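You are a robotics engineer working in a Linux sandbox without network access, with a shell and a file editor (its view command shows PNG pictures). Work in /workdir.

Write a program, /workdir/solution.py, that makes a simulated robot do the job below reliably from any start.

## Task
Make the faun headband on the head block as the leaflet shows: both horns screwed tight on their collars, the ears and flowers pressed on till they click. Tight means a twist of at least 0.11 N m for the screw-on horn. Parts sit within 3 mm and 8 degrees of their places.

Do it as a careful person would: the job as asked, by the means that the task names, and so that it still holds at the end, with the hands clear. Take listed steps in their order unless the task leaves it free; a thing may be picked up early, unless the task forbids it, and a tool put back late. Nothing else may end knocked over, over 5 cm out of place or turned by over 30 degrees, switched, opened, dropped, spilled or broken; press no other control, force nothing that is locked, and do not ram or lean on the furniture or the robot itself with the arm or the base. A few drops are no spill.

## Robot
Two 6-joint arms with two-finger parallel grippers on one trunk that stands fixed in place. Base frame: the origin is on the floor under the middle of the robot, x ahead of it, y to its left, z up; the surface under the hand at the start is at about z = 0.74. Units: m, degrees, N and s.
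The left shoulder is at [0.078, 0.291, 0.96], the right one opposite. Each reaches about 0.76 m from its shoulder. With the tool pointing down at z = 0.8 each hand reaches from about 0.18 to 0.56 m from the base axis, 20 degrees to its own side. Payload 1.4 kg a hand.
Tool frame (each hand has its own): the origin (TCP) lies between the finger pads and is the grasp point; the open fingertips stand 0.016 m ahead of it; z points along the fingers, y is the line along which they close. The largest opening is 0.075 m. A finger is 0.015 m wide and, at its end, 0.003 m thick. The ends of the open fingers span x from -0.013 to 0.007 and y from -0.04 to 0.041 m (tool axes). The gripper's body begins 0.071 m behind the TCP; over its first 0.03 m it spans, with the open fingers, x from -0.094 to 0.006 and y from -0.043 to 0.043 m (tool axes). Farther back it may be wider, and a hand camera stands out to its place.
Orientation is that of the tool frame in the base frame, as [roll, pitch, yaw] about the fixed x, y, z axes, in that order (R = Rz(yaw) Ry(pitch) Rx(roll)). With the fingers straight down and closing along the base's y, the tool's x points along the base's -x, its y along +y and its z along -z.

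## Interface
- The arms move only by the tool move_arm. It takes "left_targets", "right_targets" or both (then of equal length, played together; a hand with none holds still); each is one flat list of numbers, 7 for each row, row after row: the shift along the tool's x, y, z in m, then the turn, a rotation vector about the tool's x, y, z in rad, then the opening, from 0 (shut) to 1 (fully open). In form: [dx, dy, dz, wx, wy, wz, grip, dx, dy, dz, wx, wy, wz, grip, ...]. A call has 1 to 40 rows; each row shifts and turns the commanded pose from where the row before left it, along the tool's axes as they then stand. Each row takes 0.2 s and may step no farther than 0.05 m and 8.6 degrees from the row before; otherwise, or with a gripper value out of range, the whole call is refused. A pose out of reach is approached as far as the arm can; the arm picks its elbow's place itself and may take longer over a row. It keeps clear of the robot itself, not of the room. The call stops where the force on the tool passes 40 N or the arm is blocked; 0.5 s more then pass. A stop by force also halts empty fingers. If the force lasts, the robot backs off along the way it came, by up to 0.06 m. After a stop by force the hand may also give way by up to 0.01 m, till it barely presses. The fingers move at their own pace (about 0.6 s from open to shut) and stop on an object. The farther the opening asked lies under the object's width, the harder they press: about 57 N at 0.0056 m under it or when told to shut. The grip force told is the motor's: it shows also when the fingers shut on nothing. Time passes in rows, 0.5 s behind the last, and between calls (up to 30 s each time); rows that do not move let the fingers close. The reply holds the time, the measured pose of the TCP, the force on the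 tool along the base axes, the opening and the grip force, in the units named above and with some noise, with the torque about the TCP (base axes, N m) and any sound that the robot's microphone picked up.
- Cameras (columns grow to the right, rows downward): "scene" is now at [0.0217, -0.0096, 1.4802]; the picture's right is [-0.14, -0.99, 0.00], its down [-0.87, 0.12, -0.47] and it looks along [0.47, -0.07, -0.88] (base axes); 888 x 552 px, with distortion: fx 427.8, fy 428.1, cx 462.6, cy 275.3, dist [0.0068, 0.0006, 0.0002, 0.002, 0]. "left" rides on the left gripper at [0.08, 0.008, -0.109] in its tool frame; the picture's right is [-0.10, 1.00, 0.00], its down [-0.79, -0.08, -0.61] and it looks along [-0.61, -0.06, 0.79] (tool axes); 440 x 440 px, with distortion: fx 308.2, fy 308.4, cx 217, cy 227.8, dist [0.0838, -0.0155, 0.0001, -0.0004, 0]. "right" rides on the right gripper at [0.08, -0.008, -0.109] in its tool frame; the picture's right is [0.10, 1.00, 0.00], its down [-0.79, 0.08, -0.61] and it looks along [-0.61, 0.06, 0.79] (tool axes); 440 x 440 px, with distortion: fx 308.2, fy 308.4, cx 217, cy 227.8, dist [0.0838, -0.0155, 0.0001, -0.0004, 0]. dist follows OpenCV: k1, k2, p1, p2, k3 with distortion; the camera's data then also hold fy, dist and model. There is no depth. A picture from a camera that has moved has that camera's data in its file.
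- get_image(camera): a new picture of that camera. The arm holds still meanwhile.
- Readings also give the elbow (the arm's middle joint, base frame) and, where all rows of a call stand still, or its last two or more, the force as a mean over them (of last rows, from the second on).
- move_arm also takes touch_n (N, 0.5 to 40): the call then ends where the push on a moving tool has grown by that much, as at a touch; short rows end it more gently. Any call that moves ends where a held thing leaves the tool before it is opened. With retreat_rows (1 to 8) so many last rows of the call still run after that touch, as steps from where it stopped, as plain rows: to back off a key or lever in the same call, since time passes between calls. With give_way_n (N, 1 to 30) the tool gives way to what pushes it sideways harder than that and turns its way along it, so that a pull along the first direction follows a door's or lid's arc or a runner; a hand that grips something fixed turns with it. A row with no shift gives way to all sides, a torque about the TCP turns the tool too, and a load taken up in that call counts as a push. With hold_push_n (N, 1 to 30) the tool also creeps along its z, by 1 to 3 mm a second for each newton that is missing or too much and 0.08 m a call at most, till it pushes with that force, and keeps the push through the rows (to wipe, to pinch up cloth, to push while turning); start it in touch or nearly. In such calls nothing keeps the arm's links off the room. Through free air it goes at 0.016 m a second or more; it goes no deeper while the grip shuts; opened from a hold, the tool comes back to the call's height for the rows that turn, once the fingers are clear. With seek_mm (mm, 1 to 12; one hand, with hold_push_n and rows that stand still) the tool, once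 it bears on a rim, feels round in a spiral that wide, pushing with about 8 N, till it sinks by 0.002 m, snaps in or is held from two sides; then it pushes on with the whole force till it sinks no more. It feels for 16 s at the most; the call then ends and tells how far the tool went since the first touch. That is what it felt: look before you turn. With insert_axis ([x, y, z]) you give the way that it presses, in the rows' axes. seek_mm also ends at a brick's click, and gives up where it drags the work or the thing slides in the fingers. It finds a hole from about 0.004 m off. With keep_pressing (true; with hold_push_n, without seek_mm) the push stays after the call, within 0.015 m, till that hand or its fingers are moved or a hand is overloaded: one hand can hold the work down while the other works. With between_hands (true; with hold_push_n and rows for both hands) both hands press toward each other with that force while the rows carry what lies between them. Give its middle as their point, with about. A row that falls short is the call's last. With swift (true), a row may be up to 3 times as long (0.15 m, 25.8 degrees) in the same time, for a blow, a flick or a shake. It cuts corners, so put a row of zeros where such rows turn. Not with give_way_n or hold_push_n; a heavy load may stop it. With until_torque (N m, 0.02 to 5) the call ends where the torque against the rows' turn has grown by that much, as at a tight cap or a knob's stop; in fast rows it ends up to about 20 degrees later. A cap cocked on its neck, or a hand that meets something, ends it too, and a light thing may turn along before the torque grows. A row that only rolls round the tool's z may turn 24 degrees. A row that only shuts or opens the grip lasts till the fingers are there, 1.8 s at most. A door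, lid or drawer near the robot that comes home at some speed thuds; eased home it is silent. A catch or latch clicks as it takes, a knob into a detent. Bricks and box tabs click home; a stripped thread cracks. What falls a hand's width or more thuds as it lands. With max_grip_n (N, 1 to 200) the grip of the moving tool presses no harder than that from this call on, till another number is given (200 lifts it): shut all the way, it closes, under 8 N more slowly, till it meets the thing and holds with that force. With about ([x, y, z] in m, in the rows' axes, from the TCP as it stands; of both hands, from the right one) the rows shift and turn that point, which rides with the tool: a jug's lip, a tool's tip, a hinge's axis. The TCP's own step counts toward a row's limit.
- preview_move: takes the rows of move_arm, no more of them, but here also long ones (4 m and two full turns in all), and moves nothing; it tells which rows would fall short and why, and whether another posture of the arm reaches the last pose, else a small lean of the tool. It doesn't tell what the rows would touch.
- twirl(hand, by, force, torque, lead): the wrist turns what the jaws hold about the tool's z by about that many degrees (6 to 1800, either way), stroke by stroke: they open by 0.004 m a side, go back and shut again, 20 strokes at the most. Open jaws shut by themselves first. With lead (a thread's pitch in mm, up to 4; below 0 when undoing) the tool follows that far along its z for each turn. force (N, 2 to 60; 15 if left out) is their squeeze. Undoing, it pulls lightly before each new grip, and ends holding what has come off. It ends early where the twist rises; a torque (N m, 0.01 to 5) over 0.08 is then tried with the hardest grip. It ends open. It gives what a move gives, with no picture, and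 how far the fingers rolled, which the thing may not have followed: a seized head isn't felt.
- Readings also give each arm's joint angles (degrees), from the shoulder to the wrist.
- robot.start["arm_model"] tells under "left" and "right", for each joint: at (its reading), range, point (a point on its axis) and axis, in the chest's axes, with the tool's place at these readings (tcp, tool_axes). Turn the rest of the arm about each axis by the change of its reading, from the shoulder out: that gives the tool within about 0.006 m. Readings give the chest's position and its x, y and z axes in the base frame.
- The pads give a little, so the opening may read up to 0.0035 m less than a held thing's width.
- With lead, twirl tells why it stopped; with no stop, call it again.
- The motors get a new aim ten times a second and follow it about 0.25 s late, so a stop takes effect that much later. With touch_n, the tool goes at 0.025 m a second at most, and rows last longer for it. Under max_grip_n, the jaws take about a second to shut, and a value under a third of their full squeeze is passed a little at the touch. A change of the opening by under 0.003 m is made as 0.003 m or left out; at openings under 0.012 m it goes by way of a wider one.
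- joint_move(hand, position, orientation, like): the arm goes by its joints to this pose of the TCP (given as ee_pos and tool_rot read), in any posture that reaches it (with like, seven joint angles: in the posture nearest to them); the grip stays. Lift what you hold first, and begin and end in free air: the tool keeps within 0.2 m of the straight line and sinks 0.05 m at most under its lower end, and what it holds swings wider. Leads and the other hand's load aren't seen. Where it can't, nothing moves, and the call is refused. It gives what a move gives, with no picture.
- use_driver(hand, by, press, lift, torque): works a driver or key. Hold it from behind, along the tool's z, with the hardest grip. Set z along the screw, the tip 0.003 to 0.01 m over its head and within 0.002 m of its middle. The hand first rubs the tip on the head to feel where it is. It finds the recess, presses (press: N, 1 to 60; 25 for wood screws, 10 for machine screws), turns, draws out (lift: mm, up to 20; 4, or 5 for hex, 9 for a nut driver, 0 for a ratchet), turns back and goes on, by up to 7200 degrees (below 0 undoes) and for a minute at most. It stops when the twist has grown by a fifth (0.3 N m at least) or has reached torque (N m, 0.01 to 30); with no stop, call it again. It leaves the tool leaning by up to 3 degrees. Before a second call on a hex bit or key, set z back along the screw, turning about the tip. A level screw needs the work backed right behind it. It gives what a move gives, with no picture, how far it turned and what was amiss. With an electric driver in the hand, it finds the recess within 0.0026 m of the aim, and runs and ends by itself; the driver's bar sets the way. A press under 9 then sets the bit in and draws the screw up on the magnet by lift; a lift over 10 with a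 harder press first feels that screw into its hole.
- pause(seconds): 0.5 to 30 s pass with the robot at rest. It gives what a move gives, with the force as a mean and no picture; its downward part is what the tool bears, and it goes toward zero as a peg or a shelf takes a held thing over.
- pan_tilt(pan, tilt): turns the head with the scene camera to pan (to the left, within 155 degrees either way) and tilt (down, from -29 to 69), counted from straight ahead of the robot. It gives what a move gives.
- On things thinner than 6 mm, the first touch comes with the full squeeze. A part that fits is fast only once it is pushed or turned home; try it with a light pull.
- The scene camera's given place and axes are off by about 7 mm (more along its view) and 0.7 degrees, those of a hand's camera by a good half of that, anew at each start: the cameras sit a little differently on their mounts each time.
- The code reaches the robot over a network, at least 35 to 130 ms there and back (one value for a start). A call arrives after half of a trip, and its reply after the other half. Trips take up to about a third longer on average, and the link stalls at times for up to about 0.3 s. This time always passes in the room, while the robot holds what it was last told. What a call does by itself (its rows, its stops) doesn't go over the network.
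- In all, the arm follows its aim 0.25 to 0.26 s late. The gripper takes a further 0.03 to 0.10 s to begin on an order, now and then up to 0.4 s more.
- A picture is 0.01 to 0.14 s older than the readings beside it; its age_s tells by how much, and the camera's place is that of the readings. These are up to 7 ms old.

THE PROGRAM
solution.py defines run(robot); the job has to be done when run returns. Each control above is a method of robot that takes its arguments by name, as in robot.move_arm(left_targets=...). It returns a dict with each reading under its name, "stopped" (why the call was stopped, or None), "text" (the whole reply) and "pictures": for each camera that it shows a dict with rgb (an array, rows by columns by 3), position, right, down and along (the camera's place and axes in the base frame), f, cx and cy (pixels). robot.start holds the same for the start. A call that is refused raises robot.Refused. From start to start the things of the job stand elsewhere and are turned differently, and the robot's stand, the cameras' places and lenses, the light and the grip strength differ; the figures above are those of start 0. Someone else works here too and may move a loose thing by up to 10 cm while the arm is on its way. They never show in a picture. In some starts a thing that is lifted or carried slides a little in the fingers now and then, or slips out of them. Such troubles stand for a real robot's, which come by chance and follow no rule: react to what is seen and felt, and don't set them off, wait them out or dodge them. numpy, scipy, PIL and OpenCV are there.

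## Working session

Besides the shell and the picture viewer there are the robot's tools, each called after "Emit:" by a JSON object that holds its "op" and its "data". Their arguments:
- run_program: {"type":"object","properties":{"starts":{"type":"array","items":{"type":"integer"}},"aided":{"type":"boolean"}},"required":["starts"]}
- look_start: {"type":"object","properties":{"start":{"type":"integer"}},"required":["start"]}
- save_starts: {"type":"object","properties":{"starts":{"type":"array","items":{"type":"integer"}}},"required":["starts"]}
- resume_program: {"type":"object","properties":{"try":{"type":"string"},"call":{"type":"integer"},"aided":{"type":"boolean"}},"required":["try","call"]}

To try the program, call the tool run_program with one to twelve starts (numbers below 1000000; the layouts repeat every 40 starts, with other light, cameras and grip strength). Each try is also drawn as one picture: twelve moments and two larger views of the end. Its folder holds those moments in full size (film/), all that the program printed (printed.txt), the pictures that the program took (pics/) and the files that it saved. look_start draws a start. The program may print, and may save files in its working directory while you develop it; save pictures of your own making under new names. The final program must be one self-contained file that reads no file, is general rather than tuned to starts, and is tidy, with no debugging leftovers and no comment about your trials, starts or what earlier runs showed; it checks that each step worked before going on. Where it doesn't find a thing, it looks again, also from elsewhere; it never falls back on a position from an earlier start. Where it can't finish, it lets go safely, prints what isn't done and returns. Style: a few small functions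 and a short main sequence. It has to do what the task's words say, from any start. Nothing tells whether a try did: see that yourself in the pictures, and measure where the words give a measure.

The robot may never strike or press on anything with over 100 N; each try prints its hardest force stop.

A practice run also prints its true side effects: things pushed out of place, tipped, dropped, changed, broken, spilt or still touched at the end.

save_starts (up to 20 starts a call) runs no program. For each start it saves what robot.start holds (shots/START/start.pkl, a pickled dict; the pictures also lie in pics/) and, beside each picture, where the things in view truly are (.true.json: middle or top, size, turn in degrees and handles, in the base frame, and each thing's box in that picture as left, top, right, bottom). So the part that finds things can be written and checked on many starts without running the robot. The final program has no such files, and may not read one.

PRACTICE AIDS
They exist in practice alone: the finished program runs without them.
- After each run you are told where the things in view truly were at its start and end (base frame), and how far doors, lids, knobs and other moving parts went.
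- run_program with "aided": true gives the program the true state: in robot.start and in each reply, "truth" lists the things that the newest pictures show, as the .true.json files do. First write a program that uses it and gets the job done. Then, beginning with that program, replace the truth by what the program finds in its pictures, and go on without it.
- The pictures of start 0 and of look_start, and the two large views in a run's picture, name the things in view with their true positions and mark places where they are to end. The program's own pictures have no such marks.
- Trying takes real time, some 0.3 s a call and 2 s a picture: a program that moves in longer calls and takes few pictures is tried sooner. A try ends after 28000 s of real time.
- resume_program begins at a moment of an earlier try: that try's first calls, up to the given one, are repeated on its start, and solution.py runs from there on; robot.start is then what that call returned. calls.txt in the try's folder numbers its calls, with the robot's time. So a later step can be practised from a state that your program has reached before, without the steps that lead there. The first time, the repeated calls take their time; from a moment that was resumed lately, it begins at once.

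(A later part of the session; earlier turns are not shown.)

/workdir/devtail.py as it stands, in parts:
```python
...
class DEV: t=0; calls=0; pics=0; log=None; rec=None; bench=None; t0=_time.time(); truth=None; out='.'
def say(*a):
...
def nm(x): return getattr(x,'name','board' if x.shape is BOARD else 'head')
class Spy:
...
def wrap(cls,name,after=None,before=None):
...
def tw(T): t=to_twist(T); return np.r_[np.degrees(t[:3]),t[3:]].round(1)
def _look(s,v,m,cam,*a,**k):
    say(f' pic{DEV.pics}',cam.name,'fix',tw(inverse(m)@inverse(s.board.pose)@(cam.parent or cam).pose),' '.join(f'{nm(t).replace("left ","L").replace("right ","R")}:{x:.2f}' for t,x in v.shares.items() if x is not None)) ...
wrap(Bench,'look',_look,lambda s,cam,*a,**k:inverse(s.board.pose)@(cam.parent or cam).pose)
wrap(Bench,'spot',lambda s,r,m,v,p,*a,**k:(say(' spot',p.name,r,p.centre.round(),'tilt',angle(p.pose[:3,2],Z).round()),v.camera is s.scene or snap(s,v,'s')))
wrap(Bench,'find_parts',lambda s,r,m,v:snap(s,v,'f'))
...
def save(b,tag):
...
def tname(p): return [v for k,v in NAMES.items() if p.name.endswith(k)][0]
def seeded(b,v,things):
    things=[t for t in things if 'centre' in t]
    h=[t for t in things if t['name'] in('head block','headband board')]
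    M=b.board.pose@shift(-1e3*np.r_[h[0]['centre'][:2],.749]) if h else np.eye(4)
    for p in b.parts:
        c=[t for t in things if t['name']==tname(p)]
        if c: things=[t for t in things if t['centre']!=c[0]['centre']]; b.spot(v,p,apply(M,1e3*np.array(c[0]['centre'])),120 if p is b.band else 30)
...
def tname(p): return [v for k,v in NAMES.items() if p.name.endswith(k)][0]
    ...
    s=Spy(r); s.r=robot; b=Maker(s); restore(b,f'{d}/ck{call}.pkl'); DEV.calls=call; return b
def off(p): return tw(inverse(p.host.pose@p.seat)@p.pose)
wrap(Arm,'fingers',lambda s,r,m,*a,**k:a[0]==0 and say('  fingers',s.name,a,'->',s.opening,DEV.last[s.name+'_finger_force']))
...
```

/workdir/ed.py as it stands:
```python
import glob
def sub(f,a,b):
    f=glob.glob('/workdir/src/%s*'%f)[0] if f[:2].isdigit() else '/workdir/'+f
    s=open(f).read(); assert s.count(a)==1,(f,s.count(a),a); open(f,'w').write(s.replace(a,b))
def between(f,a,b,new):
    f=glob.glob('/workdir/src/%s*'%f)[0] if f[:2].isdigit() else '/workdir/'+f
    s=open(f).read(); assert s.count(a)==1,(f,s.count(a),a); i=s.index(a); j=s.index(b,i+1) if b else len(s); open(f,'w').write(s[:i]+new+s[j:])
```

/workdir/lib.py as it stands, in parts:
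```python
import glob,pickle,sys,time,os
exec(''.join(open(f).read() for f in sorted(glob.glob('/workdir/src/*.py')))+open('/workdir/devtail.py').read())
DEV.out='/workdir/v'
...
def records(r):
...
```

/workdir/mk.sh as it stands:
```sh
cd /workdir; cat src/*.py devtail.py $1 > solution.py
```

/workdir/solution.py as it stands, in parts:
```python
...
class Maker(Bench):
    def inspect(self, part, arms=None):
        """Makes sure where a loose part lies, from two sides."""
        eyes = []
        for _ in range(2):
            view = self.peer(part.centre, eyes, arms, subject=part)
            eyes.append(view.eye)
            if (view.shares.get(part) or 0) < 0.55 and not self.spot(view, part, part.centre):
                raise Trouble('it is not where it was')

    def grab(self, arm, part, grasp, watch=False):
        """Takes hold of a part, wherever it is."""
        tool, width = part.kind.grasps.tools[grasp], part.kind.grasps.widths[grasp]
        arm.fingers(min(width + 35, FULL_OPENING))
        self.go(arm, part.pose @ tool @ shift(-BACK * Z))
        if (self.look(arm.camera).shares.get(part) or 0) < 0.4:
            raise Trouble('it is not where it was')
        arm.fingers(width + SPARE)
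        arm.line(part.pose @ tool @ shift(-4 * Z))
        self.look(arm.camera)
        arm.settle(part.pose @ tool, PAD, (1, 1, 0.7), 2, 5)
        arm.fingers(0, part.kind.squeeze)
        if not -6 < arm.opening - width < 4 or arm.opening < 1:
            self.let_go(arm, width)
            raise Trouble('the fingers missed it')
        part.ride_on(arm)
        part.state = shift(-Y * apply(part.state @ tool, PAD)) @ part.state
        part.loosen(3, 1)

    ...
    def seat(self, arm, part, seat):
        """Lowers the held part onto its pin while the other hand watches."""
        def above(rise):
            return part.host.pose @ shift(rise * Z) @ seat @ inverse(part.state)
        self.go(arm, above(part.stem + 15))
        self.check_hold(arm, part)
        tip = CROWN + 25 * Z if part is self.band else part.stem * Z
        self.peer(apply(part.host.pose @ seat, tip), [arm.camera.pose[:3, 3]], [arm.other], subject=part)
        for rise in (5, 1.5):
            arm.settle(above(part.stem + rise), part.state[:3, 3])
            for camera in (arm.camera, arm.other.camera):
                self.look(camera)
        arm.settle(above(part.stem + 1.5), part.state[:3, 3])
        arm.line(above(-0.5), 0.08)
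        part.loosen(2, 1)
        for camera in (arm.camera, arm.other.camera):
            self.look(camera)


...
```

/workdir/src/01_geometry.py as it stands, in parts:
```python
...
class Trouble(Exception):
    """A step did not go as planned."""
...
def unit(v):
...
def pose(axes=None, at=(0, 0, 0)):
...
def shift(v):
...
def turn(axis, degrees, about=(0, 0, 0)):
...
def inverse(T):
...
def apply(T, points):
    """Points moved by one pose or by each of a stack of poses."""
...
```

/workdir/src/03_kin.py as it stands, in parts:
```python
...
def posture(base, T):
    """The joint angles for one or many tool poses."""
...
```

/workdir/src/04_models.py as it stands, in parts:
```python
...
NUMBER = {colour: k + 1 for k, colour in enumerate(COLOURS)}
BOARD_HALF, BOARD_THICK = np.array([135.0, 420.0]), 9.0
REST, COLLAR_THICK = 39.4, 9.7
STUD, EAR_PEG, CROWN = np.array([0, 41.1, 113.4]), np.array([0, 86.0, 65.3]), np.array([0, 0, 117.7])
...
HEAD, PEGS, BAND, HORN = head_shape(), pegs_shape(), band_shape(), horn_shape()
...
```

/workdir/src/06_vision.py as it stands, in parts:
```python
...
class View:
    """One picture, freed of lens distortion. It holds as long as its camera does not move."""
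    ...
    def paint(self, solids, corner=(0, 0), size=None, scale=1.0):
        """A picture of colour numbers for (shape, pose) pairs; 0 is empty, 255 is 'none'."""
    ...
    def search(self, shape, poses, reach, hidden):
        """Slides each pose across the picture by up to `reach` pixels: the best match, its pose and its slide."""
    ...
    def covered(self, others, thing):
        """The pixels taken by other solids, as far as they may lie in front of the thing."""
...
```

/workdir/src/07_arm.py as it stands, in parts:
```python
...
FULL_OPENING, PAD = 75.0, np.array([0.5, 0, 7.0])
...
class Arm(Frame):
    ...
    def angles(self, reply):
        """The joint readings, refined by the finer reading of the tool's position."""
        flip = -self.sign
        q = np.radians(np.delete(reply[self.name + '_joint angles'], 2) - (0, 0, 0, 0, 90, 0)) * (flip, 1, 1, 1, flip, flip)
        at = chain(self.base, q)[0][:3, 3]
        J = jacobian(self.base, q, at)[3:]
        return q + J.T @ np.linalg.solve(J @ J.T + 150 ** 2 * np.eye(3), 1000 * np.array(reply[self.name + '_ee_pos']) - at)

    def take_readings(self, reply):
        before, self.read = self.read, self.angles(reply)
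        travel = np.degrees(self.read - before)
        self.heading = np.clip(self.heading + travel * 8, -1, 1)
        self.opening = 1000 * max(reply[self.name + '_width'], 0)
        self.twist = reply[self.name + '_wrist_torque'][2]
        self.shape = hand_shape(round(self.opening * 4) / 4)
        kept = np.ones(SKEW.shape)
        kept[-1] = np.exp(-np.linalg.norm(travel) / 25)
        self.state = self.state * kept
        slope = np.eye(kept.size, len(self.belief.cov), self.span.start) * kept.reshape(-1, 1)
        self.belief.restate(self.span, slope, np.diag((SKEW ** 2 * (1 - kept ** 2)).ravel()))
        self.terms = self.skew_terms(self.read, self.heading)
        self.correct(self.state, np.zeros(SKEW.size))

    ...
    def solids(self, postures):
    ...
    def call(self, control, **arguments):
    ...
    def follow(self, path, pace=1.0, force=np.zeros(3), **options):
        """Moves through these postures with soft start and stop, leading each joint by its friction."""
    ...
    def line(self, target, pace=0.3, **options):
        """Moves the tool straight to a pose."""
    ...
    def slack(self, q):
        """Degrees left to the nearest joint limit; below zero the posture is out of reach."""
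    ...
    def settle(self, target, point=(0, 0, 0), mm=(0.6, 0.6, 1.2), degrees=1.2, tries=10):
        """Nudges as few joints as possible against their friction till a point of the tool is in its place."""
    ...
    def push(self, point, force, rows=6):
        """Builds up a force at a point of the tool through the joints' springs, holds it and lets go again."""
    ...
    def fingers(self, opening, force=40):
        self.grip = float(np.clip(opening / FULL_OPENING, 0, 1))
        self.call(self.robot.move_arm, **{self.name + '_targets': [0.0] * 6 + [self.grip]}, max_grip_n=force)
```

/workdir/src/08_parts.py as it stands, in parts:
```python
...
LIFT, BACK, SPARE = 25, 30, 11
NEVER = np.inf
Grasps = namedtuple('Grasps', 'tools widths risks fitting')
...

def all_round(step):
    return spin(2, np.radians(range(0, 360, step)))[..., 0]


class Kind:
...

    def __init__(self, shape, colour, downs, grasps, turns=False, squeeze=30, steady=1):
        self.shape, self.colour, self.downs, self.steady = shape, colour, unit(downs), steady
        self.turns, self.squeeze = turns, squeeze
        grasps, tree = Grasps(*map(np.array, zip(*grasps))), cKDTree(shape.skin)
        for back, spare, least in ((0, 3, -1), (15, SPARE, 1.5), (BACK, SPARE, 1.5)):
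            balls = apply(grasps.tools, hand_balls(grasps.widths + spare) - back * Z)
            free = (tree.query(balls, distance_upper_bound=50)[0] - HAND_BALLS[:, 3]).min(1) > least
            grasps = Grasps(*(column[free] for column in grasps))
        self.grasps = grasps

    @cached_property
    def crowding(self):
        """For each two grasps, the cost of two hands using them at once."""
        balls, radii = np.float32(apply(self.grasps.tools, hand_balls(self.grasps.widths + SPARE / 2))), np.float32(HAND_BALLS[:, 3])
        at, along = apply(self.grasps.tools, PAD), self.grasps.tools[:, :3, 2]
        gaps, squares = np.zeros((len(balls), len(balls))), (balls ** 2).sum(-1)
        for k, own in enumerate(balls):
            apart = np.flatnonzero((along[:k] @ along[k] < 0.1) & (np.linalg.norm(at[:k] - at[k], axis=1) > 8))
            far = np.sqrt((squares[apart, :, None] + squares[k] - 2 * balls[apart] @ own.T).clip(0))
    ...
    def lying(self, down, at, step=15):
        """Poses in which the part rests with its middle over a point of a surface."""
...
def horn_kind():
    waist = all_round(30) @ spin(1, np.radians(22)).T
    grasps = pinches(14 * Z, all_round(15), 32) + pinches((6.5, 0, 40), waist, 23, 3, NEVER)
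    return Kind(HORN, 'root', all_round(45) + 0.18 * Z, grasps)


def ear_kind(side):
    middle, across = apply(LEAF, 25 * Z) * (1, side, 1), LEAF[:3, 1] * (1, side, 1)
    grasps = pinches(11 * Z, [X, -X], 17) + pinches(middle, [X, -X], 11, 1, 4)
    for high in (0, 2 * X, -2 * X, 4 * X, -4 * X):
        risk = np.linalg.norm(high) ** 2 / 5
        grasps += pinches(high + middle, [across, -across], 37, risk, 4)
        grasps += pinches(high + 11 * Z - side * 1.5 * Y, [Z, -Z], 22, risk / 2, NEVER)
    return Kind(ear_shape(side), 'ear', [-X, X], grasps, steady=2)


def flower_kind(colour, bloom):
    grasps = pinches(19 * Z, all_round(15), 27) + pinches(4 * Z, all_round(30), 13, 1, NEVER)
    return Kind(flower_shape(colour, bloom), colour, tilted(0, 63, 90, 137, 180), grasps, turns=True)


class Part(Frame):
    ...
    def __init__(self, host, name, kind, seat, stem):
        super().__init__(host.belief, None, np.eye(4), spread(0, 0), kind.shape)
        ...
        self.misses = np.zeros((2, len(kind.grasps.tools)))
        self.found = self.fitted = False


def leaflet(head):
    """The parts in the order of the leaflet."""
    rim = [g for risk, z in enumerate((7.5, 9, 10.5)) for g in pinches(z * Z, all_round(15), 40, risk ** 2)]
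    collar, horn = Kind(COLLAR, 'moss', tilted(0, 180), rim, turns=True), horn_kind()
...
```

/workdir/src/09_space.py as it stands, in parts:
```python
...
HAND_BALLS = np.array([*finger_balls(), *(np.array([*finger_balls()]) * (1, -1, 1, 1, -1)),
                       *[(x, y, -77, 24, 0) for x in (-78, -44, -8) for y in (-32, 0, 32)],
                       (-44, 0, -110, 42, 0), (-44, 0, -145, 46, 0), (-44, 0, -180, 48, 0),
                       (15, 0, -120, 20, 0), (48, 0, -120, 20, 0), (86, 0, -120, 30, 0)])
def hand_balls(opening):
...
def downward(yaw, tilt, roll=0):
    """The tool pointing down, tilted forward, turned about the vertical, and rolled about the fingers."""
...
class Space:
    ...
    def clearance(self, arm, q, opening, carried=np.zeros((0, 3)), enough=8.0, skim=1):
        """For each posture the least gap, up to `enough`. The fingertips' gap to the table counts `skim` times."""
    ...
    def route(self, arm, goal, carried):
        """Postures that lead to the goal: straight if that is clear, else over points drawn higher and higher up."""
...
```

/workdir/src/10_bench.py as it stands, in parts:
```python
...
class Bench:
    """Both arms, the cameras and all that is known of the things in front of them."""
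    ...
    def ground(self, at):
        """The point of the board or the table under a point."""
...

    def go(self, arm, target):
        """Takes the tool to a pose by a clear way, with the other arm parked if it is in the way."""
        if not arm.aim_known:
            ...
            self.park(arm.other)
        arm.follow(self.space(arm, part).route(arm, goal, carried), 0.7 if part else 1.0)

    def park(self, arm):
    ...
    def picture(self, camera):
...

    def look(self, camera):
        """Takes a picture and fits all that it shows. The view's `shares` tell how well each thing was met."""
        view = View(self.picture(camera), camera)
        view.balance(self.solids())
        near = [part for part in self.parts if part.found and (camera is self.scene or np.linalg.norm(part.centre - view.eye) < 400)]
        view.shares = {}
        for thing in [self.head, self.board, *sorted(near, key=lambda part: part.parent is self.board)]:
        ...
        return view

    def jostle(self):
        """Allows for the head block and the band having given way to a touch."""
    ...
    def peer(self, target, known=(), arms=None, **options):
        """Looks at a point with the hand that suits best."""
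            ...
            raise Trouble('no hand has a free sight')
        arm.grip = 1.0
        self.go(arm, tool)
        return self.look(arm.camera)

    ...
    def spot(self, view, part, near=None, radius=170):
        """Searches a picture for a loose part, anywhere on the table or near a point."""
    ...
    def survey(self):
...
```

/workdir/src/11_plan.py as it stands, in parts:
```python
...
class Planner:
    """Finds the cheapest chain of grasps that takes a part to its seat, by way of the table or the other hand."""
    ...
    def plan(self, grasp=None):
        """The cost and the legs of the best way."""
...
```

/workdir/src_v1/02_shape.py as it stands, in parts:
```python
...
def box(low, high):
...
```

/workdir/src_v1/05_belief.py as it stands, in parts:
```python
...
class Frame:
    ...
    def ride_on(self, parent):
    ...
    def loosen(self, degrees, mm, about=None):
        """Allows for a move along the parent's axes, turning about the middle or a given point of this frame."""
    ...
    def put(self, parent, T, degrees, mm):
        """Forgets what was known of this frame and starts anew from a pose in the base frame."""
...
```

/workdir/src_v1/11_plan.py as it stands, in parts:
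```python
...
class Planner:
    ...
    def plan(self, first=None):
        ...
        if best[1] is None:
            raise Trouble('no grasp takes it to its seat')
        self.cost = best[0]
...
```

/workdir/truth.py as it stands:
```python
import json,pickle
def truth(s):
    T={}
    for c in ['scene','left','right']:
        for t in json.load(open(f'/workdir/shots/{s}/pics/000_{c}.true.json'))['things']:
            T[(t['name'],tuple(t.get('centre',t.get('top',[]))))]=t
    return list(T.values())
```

```bash
cd /workdir && cat > src/12_make.py <<'E'


# ---------------------------------------------------------------- handling the parts

THREAD, TURNING_GRIP = 7.0, 10


def yaw_of(T):
    return np.degrees(np.arctan2(T[1, 0], T[0, 0]))


class Maker(Bench):
    def sees(self, view, part):
        return (view.shares.get(part) or 0) >= 0.5

    def inspect(self, part):
        """Makes sure where a loose part lies, from two sides."""
        eyes = []
        for _ in range(2):
            view = self.peer(part.centre, eyes, subject=part)
            eyes.append(view.eye)
            if not self.sees(view, part) and not self.spot(view, part, part.centre):
                raise Trouble('it is not where it was')

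    def look_with_both(self):
        return [self.look(arm.camera) for arm in self.arms]

    def grab(self, arm, part, grasp):
        """Takes a part from the table or from the other hand."""
        tool, width, giver = part.kind.grasps.tools[grasp], part.kind.grasps.widths[grasp], part.parent
        self.go(arm, part.pose @ tool @ shift(-BACK * Z), width + SPARE)
        if not self.sees(self.look(arm.camera), part) and giver is not arm.other:
            raise Trouble('it is not where it was')
        arm.line(part.pose @ tool @ shift(-3 * Z))
        self.look(arm.camera)
        arm.settle(part.pose @ tool, PAD, (1, 1, 0.7), 2, 5)
        arm.fingers(0, part.kind.squeeze)
        if not max(width - 6, 1) < arm.opening < width + 4:
            self.let_go(arm, width)
            raise Trouble('the fingers missed it')
        part.ride_on(arm)
        if giver is arm.other:
            self.let_go(giver)
            self.back_off(giver)
        else:
            arm.line(shift(LIFT * Z) @ arm.pose)
        part.state = shift(-Y * apply(part.state @ tool, PAD)) @ part.state
        part.loosen(3, 1)
        self.check_hold(arm, part)

    def let_go(self, arm, width=None):
        arm.fingers((width or arm.opening + 1.5) + SPARE)
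        arm.line(arm.pose @ shift(-BACK * Z))

    def back_off(self, arm):
        self.park(arm)

    def check_hold(self, arm, part):
        part.loosen((2, 6, 2), (2, 0.5, 2), apply(inverse(part.state), PAD))
        self.look(arm.camera)

    def set_down(self, arm, part, place):
        self.go(arm, shift(LIFT * Z) @ place @ inverse(part.state))
        self.check_hold(arm, part)
        arm.line(shift(-Z) @ place @ inverse(part.state), 0.15)
        part.ride_on(self.board)
        part.loosen(6, 2)
        self.let_go(arm)

    def bring(self, part):
        """Passes a part on till a hand holds it as its seat needs."""
        for _ in range(6):
            if part.parent not in self.arms:
                self.inspect(part)
            legs = Planner(self, part).plan()[1]
            if legs:
                self.grab(legs[0].arm, part, legs[0].grasp)
                legs = Planner(self, part).plan(legs[0].grasp)[1]
            if not legs:
                break
            arm, _, end, where = legs[0]
            if where == 'seat':
                return arm, end
            if where == 'table':
                self.set_down(arm, part, end)
            else:
                self.go(arm, end @ inverse(part.state))
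                self.check_hold(arm, part)
                self.peer(part.centre, [arm.camera.pose[:3, 3]], subject=part)
        raise Trouble('no grasp takes it to its seat')

    def lower(self, arm, part, seat):
        """Lowers the held part onto its pin while the other hand watches."""
        def above(rise):
            return part.host.pose @ shift(rise * Z) @ seat @ inverse(part.state)
        self.go(arm, above(part.stem + 15))
        self.check_hold(arm, part)
        tip = apply(part.host.pose @ seat, CROWN + 25 * Z if part is self.band else part.stem * Z)
        later = arm.solids(posture(arm.base, np.array([above(0), above(0) @ shift(-BACK * Z)])))
        self.peer(tip, [arm.camera.pose[:3, 3]], subject=part, avoid=later)
        for _ in range(4):
            arm.line(above(part.stem + 4), 0.15)
            for _ in range(3):
                self.look_with_both()
                before = arm.q
                if arm.settle(above(part.stem + 2), part.state[:3, 3]) and before is arm.q:
                    break
            arm.line(above(part.kind.proud - 1), 0.08)
            self.jostle()
            part.loosen(2, 1)
            self.look_with_both()
            if part.offset[2, 3] < part.kind.proud + 1.5 and np.linalg.norm(part.offset[:2, 3]) < 2.5:
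                return
        raise Trouble('it does not go onto its pin')

    def leave(self, arm, part):
        part.ride_on(part.host)
        part.loosen(2, 1)
        self.let_go(arm)
        self.jostle()

    def press(self, arm, part, point):
        """Pushes harder and harder, toward the band's feet so that it stays upright, till there is a click."""
        at = apply(part.seat, point)
        way = self.head.pose[:3, :3] @ unit(at.clip((-8, -70, 0), (8, 70, 0)) - at)
        for force in (14, 22, 30, 34):
            arm.push(apply(inverse(arm.pose) @ part.pose, point), force * way)
            if 'click' in arm.heard:
                return True
        return False

    def poke(self, part):
        """Presses a part home with the shut fingertips."""
        planner = Planner(self, part)
        planner.grasps = part.kind.pokes
        costs = planner.costs(part.pose, 10)
        if costs.min() == NEVER:
            raise Trouble('no hand can press on it')
        a, g = np.unravel_index(costs.argmin(), costs.shape)
        arm, tool = self.arms[a], part.kind.pokes.tools[g]
        self.go(arm, part.pose @ shift(10 * Z) @ tool @ shift(-15 * Z), 0)
        self.look(arm.camera)
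        arm.line(part.pose @ shift(3 * Z) @ tool)
        self.look(arm.camera)
        arm.settle(part.pose @ shift(2 * Z) @ tool, PAD, 1, 3, 5)
        arm.line(part.pose @ shift(-1.5 * Z) @ tool, 0.08)
        clicked = self.press(arm, part, EAR_TOP)
        arm.line(part.pose @ shift(10 * Z) @ tool @ shift(-15 * Z))
        return clicked

    def swing(self, arm, horn, tool, degrees):
        """The postures that take a tool pose round the horn's upright axis."""
        axis = self.head.pose @ self.band.seat @ horn.seat
        return posture(arm.base, np.array([turn(axis[:3, 2], d, axis[:3, 3]) @ tool for d in degrees]))

    def first_turn(self, arm, horn):
        self.park(arm.other)
        path = self.swing(arm, horn, arm.pose, range(-5, -91, -5))
        free = (arm.slack(path) > 3) & (self.space(arm, horn).clearance(arm, path, arm.opening + SPARE) > 2)
        free &= arm.slack(self.swing(arm, horn, arm.pose @ shift(-BACK * Z), range(-5, -91, -5))) > 0
        if free[0]:
            arm.follow(path[np.minimum.accumulate(free)], 0.6, -2 * Z)

    def side_grip(self, horn, yaw, tilt):
        return self.head.pose @ self.band.seat @ horn.seat @ shift(19 * Z) @ downward(yaw, tilt) @ shift(-PAD)

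    def arc(self, horn):
        """The arm, the tilt and the yaws of the longest swing round a horn."""
        space, yaws, arcs = self.space(horn, *self.arms), np.arange(130, -131, -5), []
        for arm, tilt in itertools.product(self.arms, (78, 84, 90)):
            tools = np.array([self.side_grip(horn, yaw, tilt) for yaw in yaws])
            q = posture(arm.base, tools)
            free = (arm.slack(q) > 7) & (space.clearance(arm, q, 50) > 3)
            free &= arm.slack(posture(arm.base, tools @ shift(-BACK * Z))) > 0
            arcs += [(arm, tilt, yaws[run[free[run]]]) for run in np.split(np.arange(len(yaws)), np.flatnonzero(~free))]
        return max(arcs, key=lambda arc: len(arc[2]))

    def screw(self, horn):
        arm, tilt, yaws = self.arc(horn)
        def path():
            return posture(arm.base, np.array([self.side_grip(horn, yaw, tilt) for yaw in yaws]))
        self.go(arm, self.side_grip(horn, yaws[0], tilt) @ shift(-BACK * Z), 48)
        self.peer(horn.centre, [arm.camera.pose[:3, 3]], [arm.other], subject=horn, avoid=arm.solids([*path()[::4], path()[-1]]))
        self.look(arm.camera)
        arm.line(self.side_grip(horn, yaws[0], tilt))
        stroke = yaws[0] - yaws[-1]
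        for _ in range(int((THREAD + 3) * 360 / stroke)):
            self.look(arm.camera)
            arm.settle(self.side_grip(horn, yaws[0], tilt), PAD, 1.2, 2, 3)
            arm.fingers(0, TURNING_GRIP)
            with suppress(Trouble):
                arm.follow(path()[1:], 0.8, -3 * Z, until_torque=0.2)
            twist = arm.twist
            arm.fingers(48)
            arm.follow(path()[np.linalg.norm(path() - arm.q, axis=1).argmin()::-1])
            turned = self.turn_of(horn, arm.other.camera, stroke)
            if turned < 15 and twist > 0.15:
                break
        arm.line(arm.pose @ shift(-BACK * Z))

    def turn_of(self, horn, camera, most):
        """Sees how far a horn has turned on its stud."""
        view, before = View(self.picture(camera), camera), yaw_of(horn.state)
        poses = [self.band.pose @ horn.seat @ shift(horn.offset[2, 3] * Z) @ turn(Z, before - d) for d in range(0, most + 10, 5)]
        horn.put(self.band, view.search(HORN, poses, 5, self.solids and view.covered(self.solids(horn), horn))[1], (1, 1, 6), 0.5)
        self.jostle()
        self.study(view)
        return (before - yaw_of(horn.state) + 90) % 360 - 90

    def mount(self, part):
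        arm, seat = self.bring(part)
        for each in self.arms:
            each.heard = ''
        self.lower(arm, part, seat)
        if part.shape is HORN:
            self.first_turn(arm, part)
        if part.kind.turns and part.kind.proud:
            self.press(arm, part, 10 * Z)
        self.leave(arm, part)
        part.fitted = True
        if part.shape is HORN:
            self.screw(part)
        if part.kind.pokes:
            self.look_with_both()
            self.poke(part)
        part.loosen(2, 1.5)
        self.jostle()
        self.look_with_both()
E
python - <<'E'
from ed import *
sub('12','self.solids and ','')
sub('10','''    def look(self, camera):
        """Takes a picture and fits all that it shows. The view's `shares` tell how well each thing was met."""
        view = View(self.picture(camera), camera)
''','''    def look(self, camera):
        return self.study(View(self.picture(camera), camera))

    def study(self, view):
        """Fits all that a picture shows. The view's `shares` tell how well each thing was met."""
''')
sub('10','(camera is self.scene or','(view.camera is self.scene or')
sub('10','def go(self, arm, target):','def go(self, arm, target, opening=None):')
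sub('10','''        arm.follow(self.space(arm, part).route(arm, goal, carried), 0.7 if part else 1.0)
''','''        space = self.space(arm, part)
        if opening is not None and space.clearance(arm, arm.q[None], opening)[0] > 5:
            arm.fingers(opening)
        arm.follow(space.route(arm, goal, carried), 0.7 if part else 1.0)
        if opening is not None:
            arm.fingers(opening)
''')
sub('10','''        arm.grip = 1.0
        self.go(arm, tool)''','''        self.go(arm, tool, FULL_OPENING)''')
sub('07','''        self.grip = float(np.clip(opening / FULL_OPENING, 0, 1))
        self.call(''','''        before, self.grip = self.grip, float(np.clip(opening / FULL_OPENING, 0, 1))
        if self.grip != before:
            self.call(''')
between('08','    def __init__(self, shape, colour, downs','    @cached_property','''    def __init__(self, shape, colour, downs, grasps, turns=False, squeeze=30, steady=1, proud=0.0, pokes=None):
        self.shape, self.colour, self.downs, self.steady = shape, colour, unit(downs), steady
        self.turns, self.squeeze, self.proud = turns, squeeze, proud
        self.grasps, self.pokes = self.unhindered(grasps), pokes and self.unhindered(pokes)

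    def unhindered(self, grasps):
        """The grasps in whose way the part itself does not stand."""
        grasps, tree = Grasps(*map(np.array, zip(*grasps))), cKDTree(self.shape.skin)
        for back, spare, least in ((0, 3, -1), (15, SPARE, 1.5), (BACK, SPARE, 1.5)):
            balls = apply(grasps.tools, hand_balls(grasps.widths + spare * (grasps.widths > 0)) - back * Z)
            free = (tree.query(balls, distance_upper_bound=50)[0] - HAND_BALLS[:, 3]).min(1) > least
            grasps = Grasps(*(column[free] for column in grasps))
        return grasps

''')
sub('08','def all_round(step):','''def touches(at):
    """Tool poses that rest the lowest corner of the shut fingertips on a point."""
    tips = box((-4.9, -2.4, 12.6), (7.1, 2.4, 12.6))
    for yaw, tilt, roll in itertools.product(range(0, 360, 15), (15, 30, 45, 55), range(-90, 91, 30)):
        T = downward(yaw, tilt, roll)
        corners = apply(T, tips)
        yield shift(at - corners[corners[:, 2] < corners[:, 2].min() + 0.5].mean(0)) @ T, 0, tilt / 10, 0


def all_round(step):''')
sub('08',"grasps, steady=2)","grasps, steady=2, proud=5, pokes=list(touches(EAR_TOP)))")
sub('08',"grasps, turns=True)","grasps, turns=True, proud=4)")
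sub('08',"0.18 * Z, grasps)","0.18 * Z, grasps, proud=THREAD)")
sub('12','THREAD, TURNING_GRIP = 7.0, 10','TURNING_GRIP = 10')
sub('04','REST, COLLAR_THICK = 39.4, 9.7','REST, COLLAR_THICK, THREAD, EAR_TOP = 39.4, 9.7, 7.0, 22.1 * Z')
sub('08','''        self.found = self.fitted = False
''','''        self.found = self.fitted = False

    @property
    def offset(self):
        return inverse(self.host.pose @ self.seat) @ self.pose
''')
between('devtail.py','def _look(',"wrap(Bench,'spot'",'''def _look(s,v,m,*a,**k):
    cam=v.camera
    say(f' pic{DEV.pics}',cam.name,'fix',tw(inverse(m)@inverse(s.board.pose)@(cam.parent or cam).pose),' '.join(f'{nm(t).replace("left ","L").replace("right ","R")}:{x:.2f}' for t,x in v.shares.items() if x is not None)); snap(s,v)
    whole=v.paint(s.solids()); got={}
    for t,x in v.shares.items():
        if (x or 0)>0.65:
            own=v.paint([(t.shape,t.pose)])
            for c in set(t.shape.colours):
                px=(v.tones-cam.tint)[(cv2.erode(np.uint8((own==NUMBER[c])&(whole==own)),np.ones((3,3)))>0)&(v.valid>0)]
                if len(px)>8: got[str(c)]=px[np.random.default_rng(0).integers(len(px),size=40)]
    _pk.dump((cam.name,got),open(DEV.out+'/tones.pkl','ab'))
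wrap(Bench,'study',_look,lambda s,v:inverse(s.board.pose)@(v.camera.parent or v.camera).pose)
''')
sub('devtail.py',"def off(p): return tw(inverse(p.host.pose@p.seat)@p.pose)","def off(p): T=p.offset; return np.r_[np.degrees(T[:2,2]),yaw_of(T),T[:3,3]].round(1)")
E
cat >> devtail.py <<'E'
def _state(tag): return lambda s,r,m,*a,**k:say(tag,[p for p in a if isinstance(p,Part)][0].name,r,off([p for p in a if isinstance(p,Part)][0]),'band',off(s.band),'head',tw(s.head.state)[2:5])
for _n in('lower','mount','turn_of','press','poke'): wrap(Maker,_n,_state(_n.upper()))
wrap(Maker,'grab',lambda s,r,m,arm,p,g:say('GRABBED',p.name,arm.name,tw(p.kind.grasps.tools[g]@p.state)))
wrap(Maker,'look_with_both',lambda s,r,m:[say('   off',off(p)) for p in s.parts if p.parent in s.arms])
wrap(Arm,'follow',lambda s,r,m,*a,**k:len(a)>2 and say('  twist',s.twist,DEV.last[s.name+'_ft_force']))
def _push(s,*a,**k): DEV.pushing=True; return s.pose
def _pushed(s,r,m,pt,f,*a,**k): DEV.pushing=False; say('  pushed',f,apply(s.pose,pt)-apply(m,pt),tw(s.pose@inverse(m))[:3],s.heard)
wrap(Arm,'push',_pushed,_push); DEV.pushing=False
wrap(Arm,'send',lambda s,r,m,*a,**k:DEV.pushing and say('   force',DEV.last[s.name+'_ft_force']))
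E
cat > t4.py <<'E'
Bench.find_parts=seeded
def run(robot):
    b=Maker(Spy(robot))
    try:
        b.survey(); save(b,'survey')
        for p in b.parts:
            if p.shape is HORN: continue
            b.mount(p); save(b,p.name)
    except Exception: say(_tb.format_exc()); print(_tb.format_exc()[-100:])
    print(_time.time()-DEV.t0,_time.process_time(),DEV.pics)
E
cat > fake.py <<'E'
# a kinematic stand-in for the robot, to catch slips of the pen: fits are taken as perfect
from lib import *
import copy
class Fake:
    Refused=RuntimeError
    def __init__(s): s.start=records('008')[0]; s.w={'left':.075,'right':.075}
    def reply(s):
        r=dict(s.start,stopped=None,text='sound: click' if DEV.pushing else '')
        for a in s.b.arms:
            f=-a.sign; q=posture(a.base,a.aim)
            r[a.name+'_joint angles']=np.insert(np.degrees(q*(f,1,1,1,f,f))+(0,0,0,0,90,0),2,0); r[a.name+'_ee_pos']=a.aim[:3,3]/1e3; r[a.name+'_width']=(a.grip*75 or s.width)/1e3
            r[a.name+'_wrist_torque']=[0,0,.3]
        return r
    def move_arm(s,**k): return s.reply()
    joint_move=pan_tilt=move_arm
    def get_image(s,camera): return s.start
F=Fake(); F.width=0; os.chdir('v'); b=F.b=Maker(Spy(F)); os.chdir('..')
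View.fit=lambda s,t,o,least=0:0.9
def snap(*a): pass
def _w(s,arm,p,g): F.width=p.kind.grasps.widths[g]
wrap(Maker,'grab',None,_w); wrap(Maker,'screw',None,lambda *a:setattr(F,'width',32))
from truth import truth
s=int(sys.argv[1]); rng=np.random.default_rng(s)
T=[t for t in truth(s) if 'centre' in t]; h=[t for t in T if t['name'] in('head block','headband board')]
b.board.state=shift((*1e3*np.array(h[0]['centre'][:2]),749)); T.sort(key=lambda t:-t['centre'][1])
for p in b.parts:
    c=[t for t in T if t['name']==tname(p)]; p.found=bool(c)
    if c:
        T.remove(c[0]); down=unit((0,rng.choice([-1,1]),0.2)) if p.shape is HORN else p.kind.downs[0]
        L=p.kind.lying(down,b.ground(1e3*np.array(c[0]['centre']))); p.put(b.board,L[rng.integers(len(L))],0,0)
        pts=apply(p.state,p.shape.skin); p.state=shift(-Z*(pts[:,2]+9*(abs(pts[:,:2])>BOARD_HALF).any(1)).min())@p.state
for a in b.arms: a.follow([np.r_[a.q[0],np.radians([0,90,75]),a.q[4:]]]); b.park(a)
Maker.turn_of=lambda s,h,*a:(h.put(s.band,s.band.pose@h.seat,0,0),0)[1]
for p in b.parts:
    if p.found:
        try: b.mount(p)
        except Trouble as e: print(s,p.name,e,_tb.format_exc()[-400:] if len(sys.argv)>2 else '')
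    p.put(p.host,p.host.pose@p.seat,0,0); p.found=p.fitted=True
print(s,'done',DEV.calls,DEV.pics,time.process_time())
E
python fake.py 0 v; sh mk.sh t4.py
```

```text
0 done 603 246 284.601892845
```

```bash
cd /workdir && ls && wc -l src/*.py && cat mk.sh t4.py devtail.py
```

```text
a1.py
a2.py
a3.py
a4.py
a5.py
a6.py
ba0.py
dev.py
devtail.py
ed.py
ex1.py
ex2.py
ex3.py
ex3b.py
ex4.py
exlib.py
f1.py
f2.py
fake.py
g1.pkl
g1.py
g2.pkl
g2.py
g3.py
hand.pkl
k1.py
k2.py
k3.py
k4.py
k5.py
kin.py
lib.py
lm.py
mk.sh
models.py
mont.py
off1.py
om.py
pics
plot.py
runs
shots
solution.py
src
src_v1
start0
syn.py
t1.py
t2.py
t3.py
t4.py
truth.py
v
zoom.py
   80 src/01_geometry.py
   83 src/02_shape.py
   64 src/03_kin.py
  114 src/04_models.py
   89 src/05_belief.py
  192 src/06_vision.py
  189 src/07_arm.py
  126 src/08_parts.py
   77 src/09_space.py
  201 src/10_bench.py
  107 src/11_plan.py
  228 src/12_make.py
 1550 total
cd /workdir; cat src/*.py devtail.py $1 > solution.py
Bench.find_parts=seeded
def run(robot):
    b=Maker(Spy(robot))
    try:
        b.survey(); save(b,'survey')
        for p in b.parts:
            if p.shape is HORN: continue
            b.mount(p); save(b,p.name)
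    except Exception: say(_tb.format_exc()); print(_tb.format_exc()[-100:])
    print(_time.time()-DEV.t0,_time.process_time(),DEV.pics)


# ================================================================ development only
import pickle as _pk, time as _time, os as _os, traceback as _tb, zlib as _zl
np.set_printoptions(precision=2, suppress=True, linewidth=200)
class DEV: t=0; calls=0; pics=0; log=None; rec=None; bench=None; t0=_time.time(); truth=None; out='.'
def say(*a):
    if DEV.log is None: DEV.log=open(DEV.out+'/log.txt','w')
    print(f'[{DEV.t:6.1f} c{DEV.calls}]',*[round(float(x),2) if isinstance(x,(float,np.floating)) else x for x in a],file=DEV.log,flush=True)
def nm(x): return getattr(x,'name','board' if x.shape is BOARD else 'head')
class Spy:
    def __init__(s,robot): s.r=robot; s.start=robot.start; s.Refused=robot.Refused; DEV.rec=open('rec.pkl','wb'); _pk.dump(robot.start,DEV.rec)
    def __getattr__(s,name):
        def f(**kw):
            DEV.calls+=1
            try: r=getattr(s.r,name)(**kw)
            except s.Refused as e: say('REFUSED',name,e); _pk.dump((name,kw,str(e)),DEV.rec); raise
            DEV.t=r.get('t',DEV.t); DEV.last=r if name!='get_image' else getattr(DEV,'last',None); _pk.dump((name,kw,r),DEV.rec); DEV.rec.flush()
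            if name=='get_image': DEV.pics+=1; DEV.truth=r.get('truth')
            else:
                odd=[l for l in r['text'].splitlines() if not l.startswith(('t:','left_','right_','chest','head pan','right joints allow','left joints allow'))]
                if odd or r['stopped']: say('  TEXT',name,r['stopped'],odd)
            return r
        return f
def overlay(b,v,sc=2):
    im=cv2.resize((255*(v.rgb[:,:,::-1]/255)**0.75).astype(np.uint8),None,fx=sc,fy=sc,interpolation=cv2.INTER_CUBIC)
    for t in [b.board,b.head,*b.arms,*[p for p in b.parts if p.found]]:
        _,uv,n,ln,_=v.outline(t.shape,t.pose,b.solids(t)); sh=getattr(v,'shares',{}).get(t,1)
        for p,nn,l in zip(uv,n,ln):
            d=nn[::-1]*[1,-1]*min(l,4)/4
            cv2.line(im,tuple(((p-d+.5)*sc*16-8).astype(int)),tuple(((p+d+.5)*sc*16-8).astype(int)),(255,255,0) if sh is None or sh>=.4 else (0,0,255),1,cv2.LINE_AA,4)
    return np.ascontiguousarray(im if v.camera is b.scene else im[::-1,::-1])
def snap(b,v,tag=''):
    cv2.imwrite(f'{DEV.out}/o{DEV.pics:03d}{tag}.jpg',overlay(b,v),[1,85])
def wrap(cls,name,after=None,before=None):
    old=getattr(cls,name)
    def new(s,*a,**k):
        m=before(s,*a,**k) if before else None
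        r=old(s,*a,**k)
        if after: after(s,r,m,*a,**k)
        return r
    setattr(cls,name,new)
def tw(T): t=to_twist(T); return np.r_[np.degrees(t[:3]),t[3:]].round(1)
def _look(s,v,m,*a,**k):
    cam=v.camera
    say(f' pic{DEV.pics}',cam.name,'fix',tw(inverse(m)@inverse(s.board.pose)@(cam.parent or cam).pose),' '.join(f'{nm(t).replace("left ","L").replace("right ","R")}:{x:.2f}' for t,x in v.shares.items() if x is not None)); snap(s,v)
    whole=v.paint(s.solids()); got={}
    for t,x in v.shares.items():
        if (x or 0)>0.65:
            own=v.paint([(t.shape,t.pose)])
            for c in set(t.shape.colours):
                px=(v.tones-cam.tint)[(cv2.erode(np.uint8((own==NUMBER[c])&(whole==own)),np.ones((3,3)))>0)&(v.valid>0)]
                if len(px)>8: got[str(c)]=px[np.random.default_rng(0).integers(len(px),size=40)]
    _pk.dump((cam.name,got),open(DEV.out+'/tones.pkl','ab'))
wrap(Bench,'study',_look,lambda s,v:inverse(s.board.pose)@(v.camera.parent or v.camera).pose)
wrap(Bench,'spot',lambda s,r,m,v,p,*a,**k:(say(' spot',p.name,r,p.centre.round(),'tilt',angle(p.pose[:3,2],Z).round()),v.camera is s.scene or snap(s,v,'s')))
wrap(Bench,'find_parts',lambda s,r,m,v:snap(s,v,'f'))
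def _settle(s,r,m,T,point=(0,0,0),*a,**k): say('  settle',s.name,r,DEV.calls-m,apply(T,point)-apply(s.pose,point),tw(T@inverse(s.pose))[:3])
wrap(Arm,'settle',_settle,lambda *a,**k:DEV.calls)
def save(b,tag):
    fr=b.belief.frames; skip=('belief','robot','shape','kind','other','camera','span','host')
    _pk.dump((b.belief.cov,[{k:(fr.index(v) if k=='parent' and v else v) for k,v in f.__dict__.items() if k not in skip} for f in fr]),open(f'{DEV.out}/ck{DEV.calls}.pkl','wb')); say('CHECKPOINT',tag)
def restore(b,path):
    b.belief.cov,ds=_pk.load(open(path,'rb')); fr=b.belief.frames
    for f,d in zip(fr,ds):
        f.__dict__.update({k:v for k,v in d.items() if k not in('seat','stem','misses')}); f.parent=None if d['parent'] is None else fr[d['parent']]
    for a in b.arms: a.shape=hand_shape(round(a.opening*4)/4)
NAMES={'headband':'vine headband','collar':'moss collar','horn':'screw-on horn','left ear':'left faun ear','right ear':'right faun ear','pink rose':'pink rose','daisy':'white daisy','sunflower':'yellow sunflower','red rose':'red rose'}
def tname(p): return [v for k,v in NAMES.items() if p.name.endswith(k)][0]
def seeded(b,v,things):
    things=[t for t in things if 'centre' in t]
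    h=[t for t in things if t['name'] in('head block','headband board')]
    M=b.board.pose@shift(-1e3*np.r_[h[0]['centre'][:2],.749]) if h else np.eye(4)
    for p in b.parts:
        c=[t for t in things if t['name']==tname(p)]
        if c: things=[t for t in things if t['centre']!=c[0]['centre']]; b.spot(v,p,apply(M,1e3*np.array(c[0]['centre'])),120 if p is b.band else 30)
NAMES={'headband':'vine headband','collar':'moss collar','horn':'screw-on horn','left ear':'left faun ear','right ear':'right faun ear','pink rose':'pink rose','daisy':'white daisy','sunflower':'yellow sunflower','red rose':'red rose'}
def tname(p): return [v for k,v in NAMES.items() if p.name.endswith(k)][0]
def seeded(b,v):
    things=[t for t in DEV.truth+b.robot.start['truth'] if 'centre' in t]
    h=[t for t in things if t['name'] in('head block','headband board')]
    M=b.board.pose@shift(-1e3*np.r_[h[0]['centre'][:2],.749]) if h else np.eye(4)
    for p in b.parts:
        c=[t for t in things if t['name']==tname(p)]
        if c:
            things=[t for t in things if t['centre']!=c[0]['centre']]; at=apply(M,1e3*np.array(c[0]['centre']))
            if p.kind.turns: p.put(b.board,shift(at-p.shape.centre),10,3); p.found=True
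            else: b.spot(v,p,at,120 if p is b.band else 30)
    snap(b,v,'f')
def resumed(robot,run,call):
    import glob
    d=sorted(glob.glob('/workdir/runs/%s*'%run),key=len)[0]
    class R: pass
    r=R(); r.start=_pk.load(open(d+'/rec.pkl','rb')); r.Refused=robot.Refused
    s=Spy(r); s.r=robot; b=Maker(s); restore(b,f'{d}/ck{call}.pkl'); DEV.calls=call; return b
def off(p): T=p.offset; return np.r_[np.degrees(T[:2,2]),yaw_of(T),T[:3,3]].round(1)
wrap(Arm,'fingers',lambda s,r,m,*a,**k:a[0]==0 and say('  fingers',s.name,a,'->',s.opening,DEV.last[s.name+'_finger_force']))
wrap(Planner,'plan',lambda s,r,m,*a,**k:say('PLAN',s.part.name,r[0],' | '.join(f'{l.arm.name} w{s.grasps.widths[l.grasp]} {s.grasps.tools[l.grasp][:3,2]} {l.where}' for l in r[1])))
def _state(tag): return lambda s,r,m,*a,**k:say(tag,[p for p in a if isinstance(p,Part)][0].name,r,off([p for p in a if isinstance(p,Part)][0]),'band',off(s.band),'head',tw(s.head.state)[2:5])
for _n in('lower','mount','turn_of','press','poke'): wrap(Maker,_n,_state(_n.upper()))
wrap(Maker,'grab',lambda s,r,m,arm,p,g:say('GRABBED',p.name,arm.name,tw(p.kind.grasps.tools[g]@p.state)))
wrap(Maker,'look_with_both',lambda s,r,m:[say('   off',off(p)) for p in s.parts if p.parent in s.arms])
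wrap(Arm,'follow',lambda s,r,m,*a,**k:len(a)>2 and say('  twist',s.twist,DEV.last[s.name+'_ft_force']))
def _push(s,*a,**k): DEV.pushing=True; return s.pose
def _pushed(s,r,m,pt,f,*a,**k): DEV.pushing=False; say('  pushed',f,apply(s.pose,pt)-apply(m,pt),tw(s.pose@inverse(m))[:3],s.heard)
wrap(Arm,'push',_pushed,_push); DEV.pushing=False
wrap(Arm,'send',lambda s,r,m,*a,**k:DEV.pushing and say('   force',DEV.last[s.name+'_ft_force']))
```

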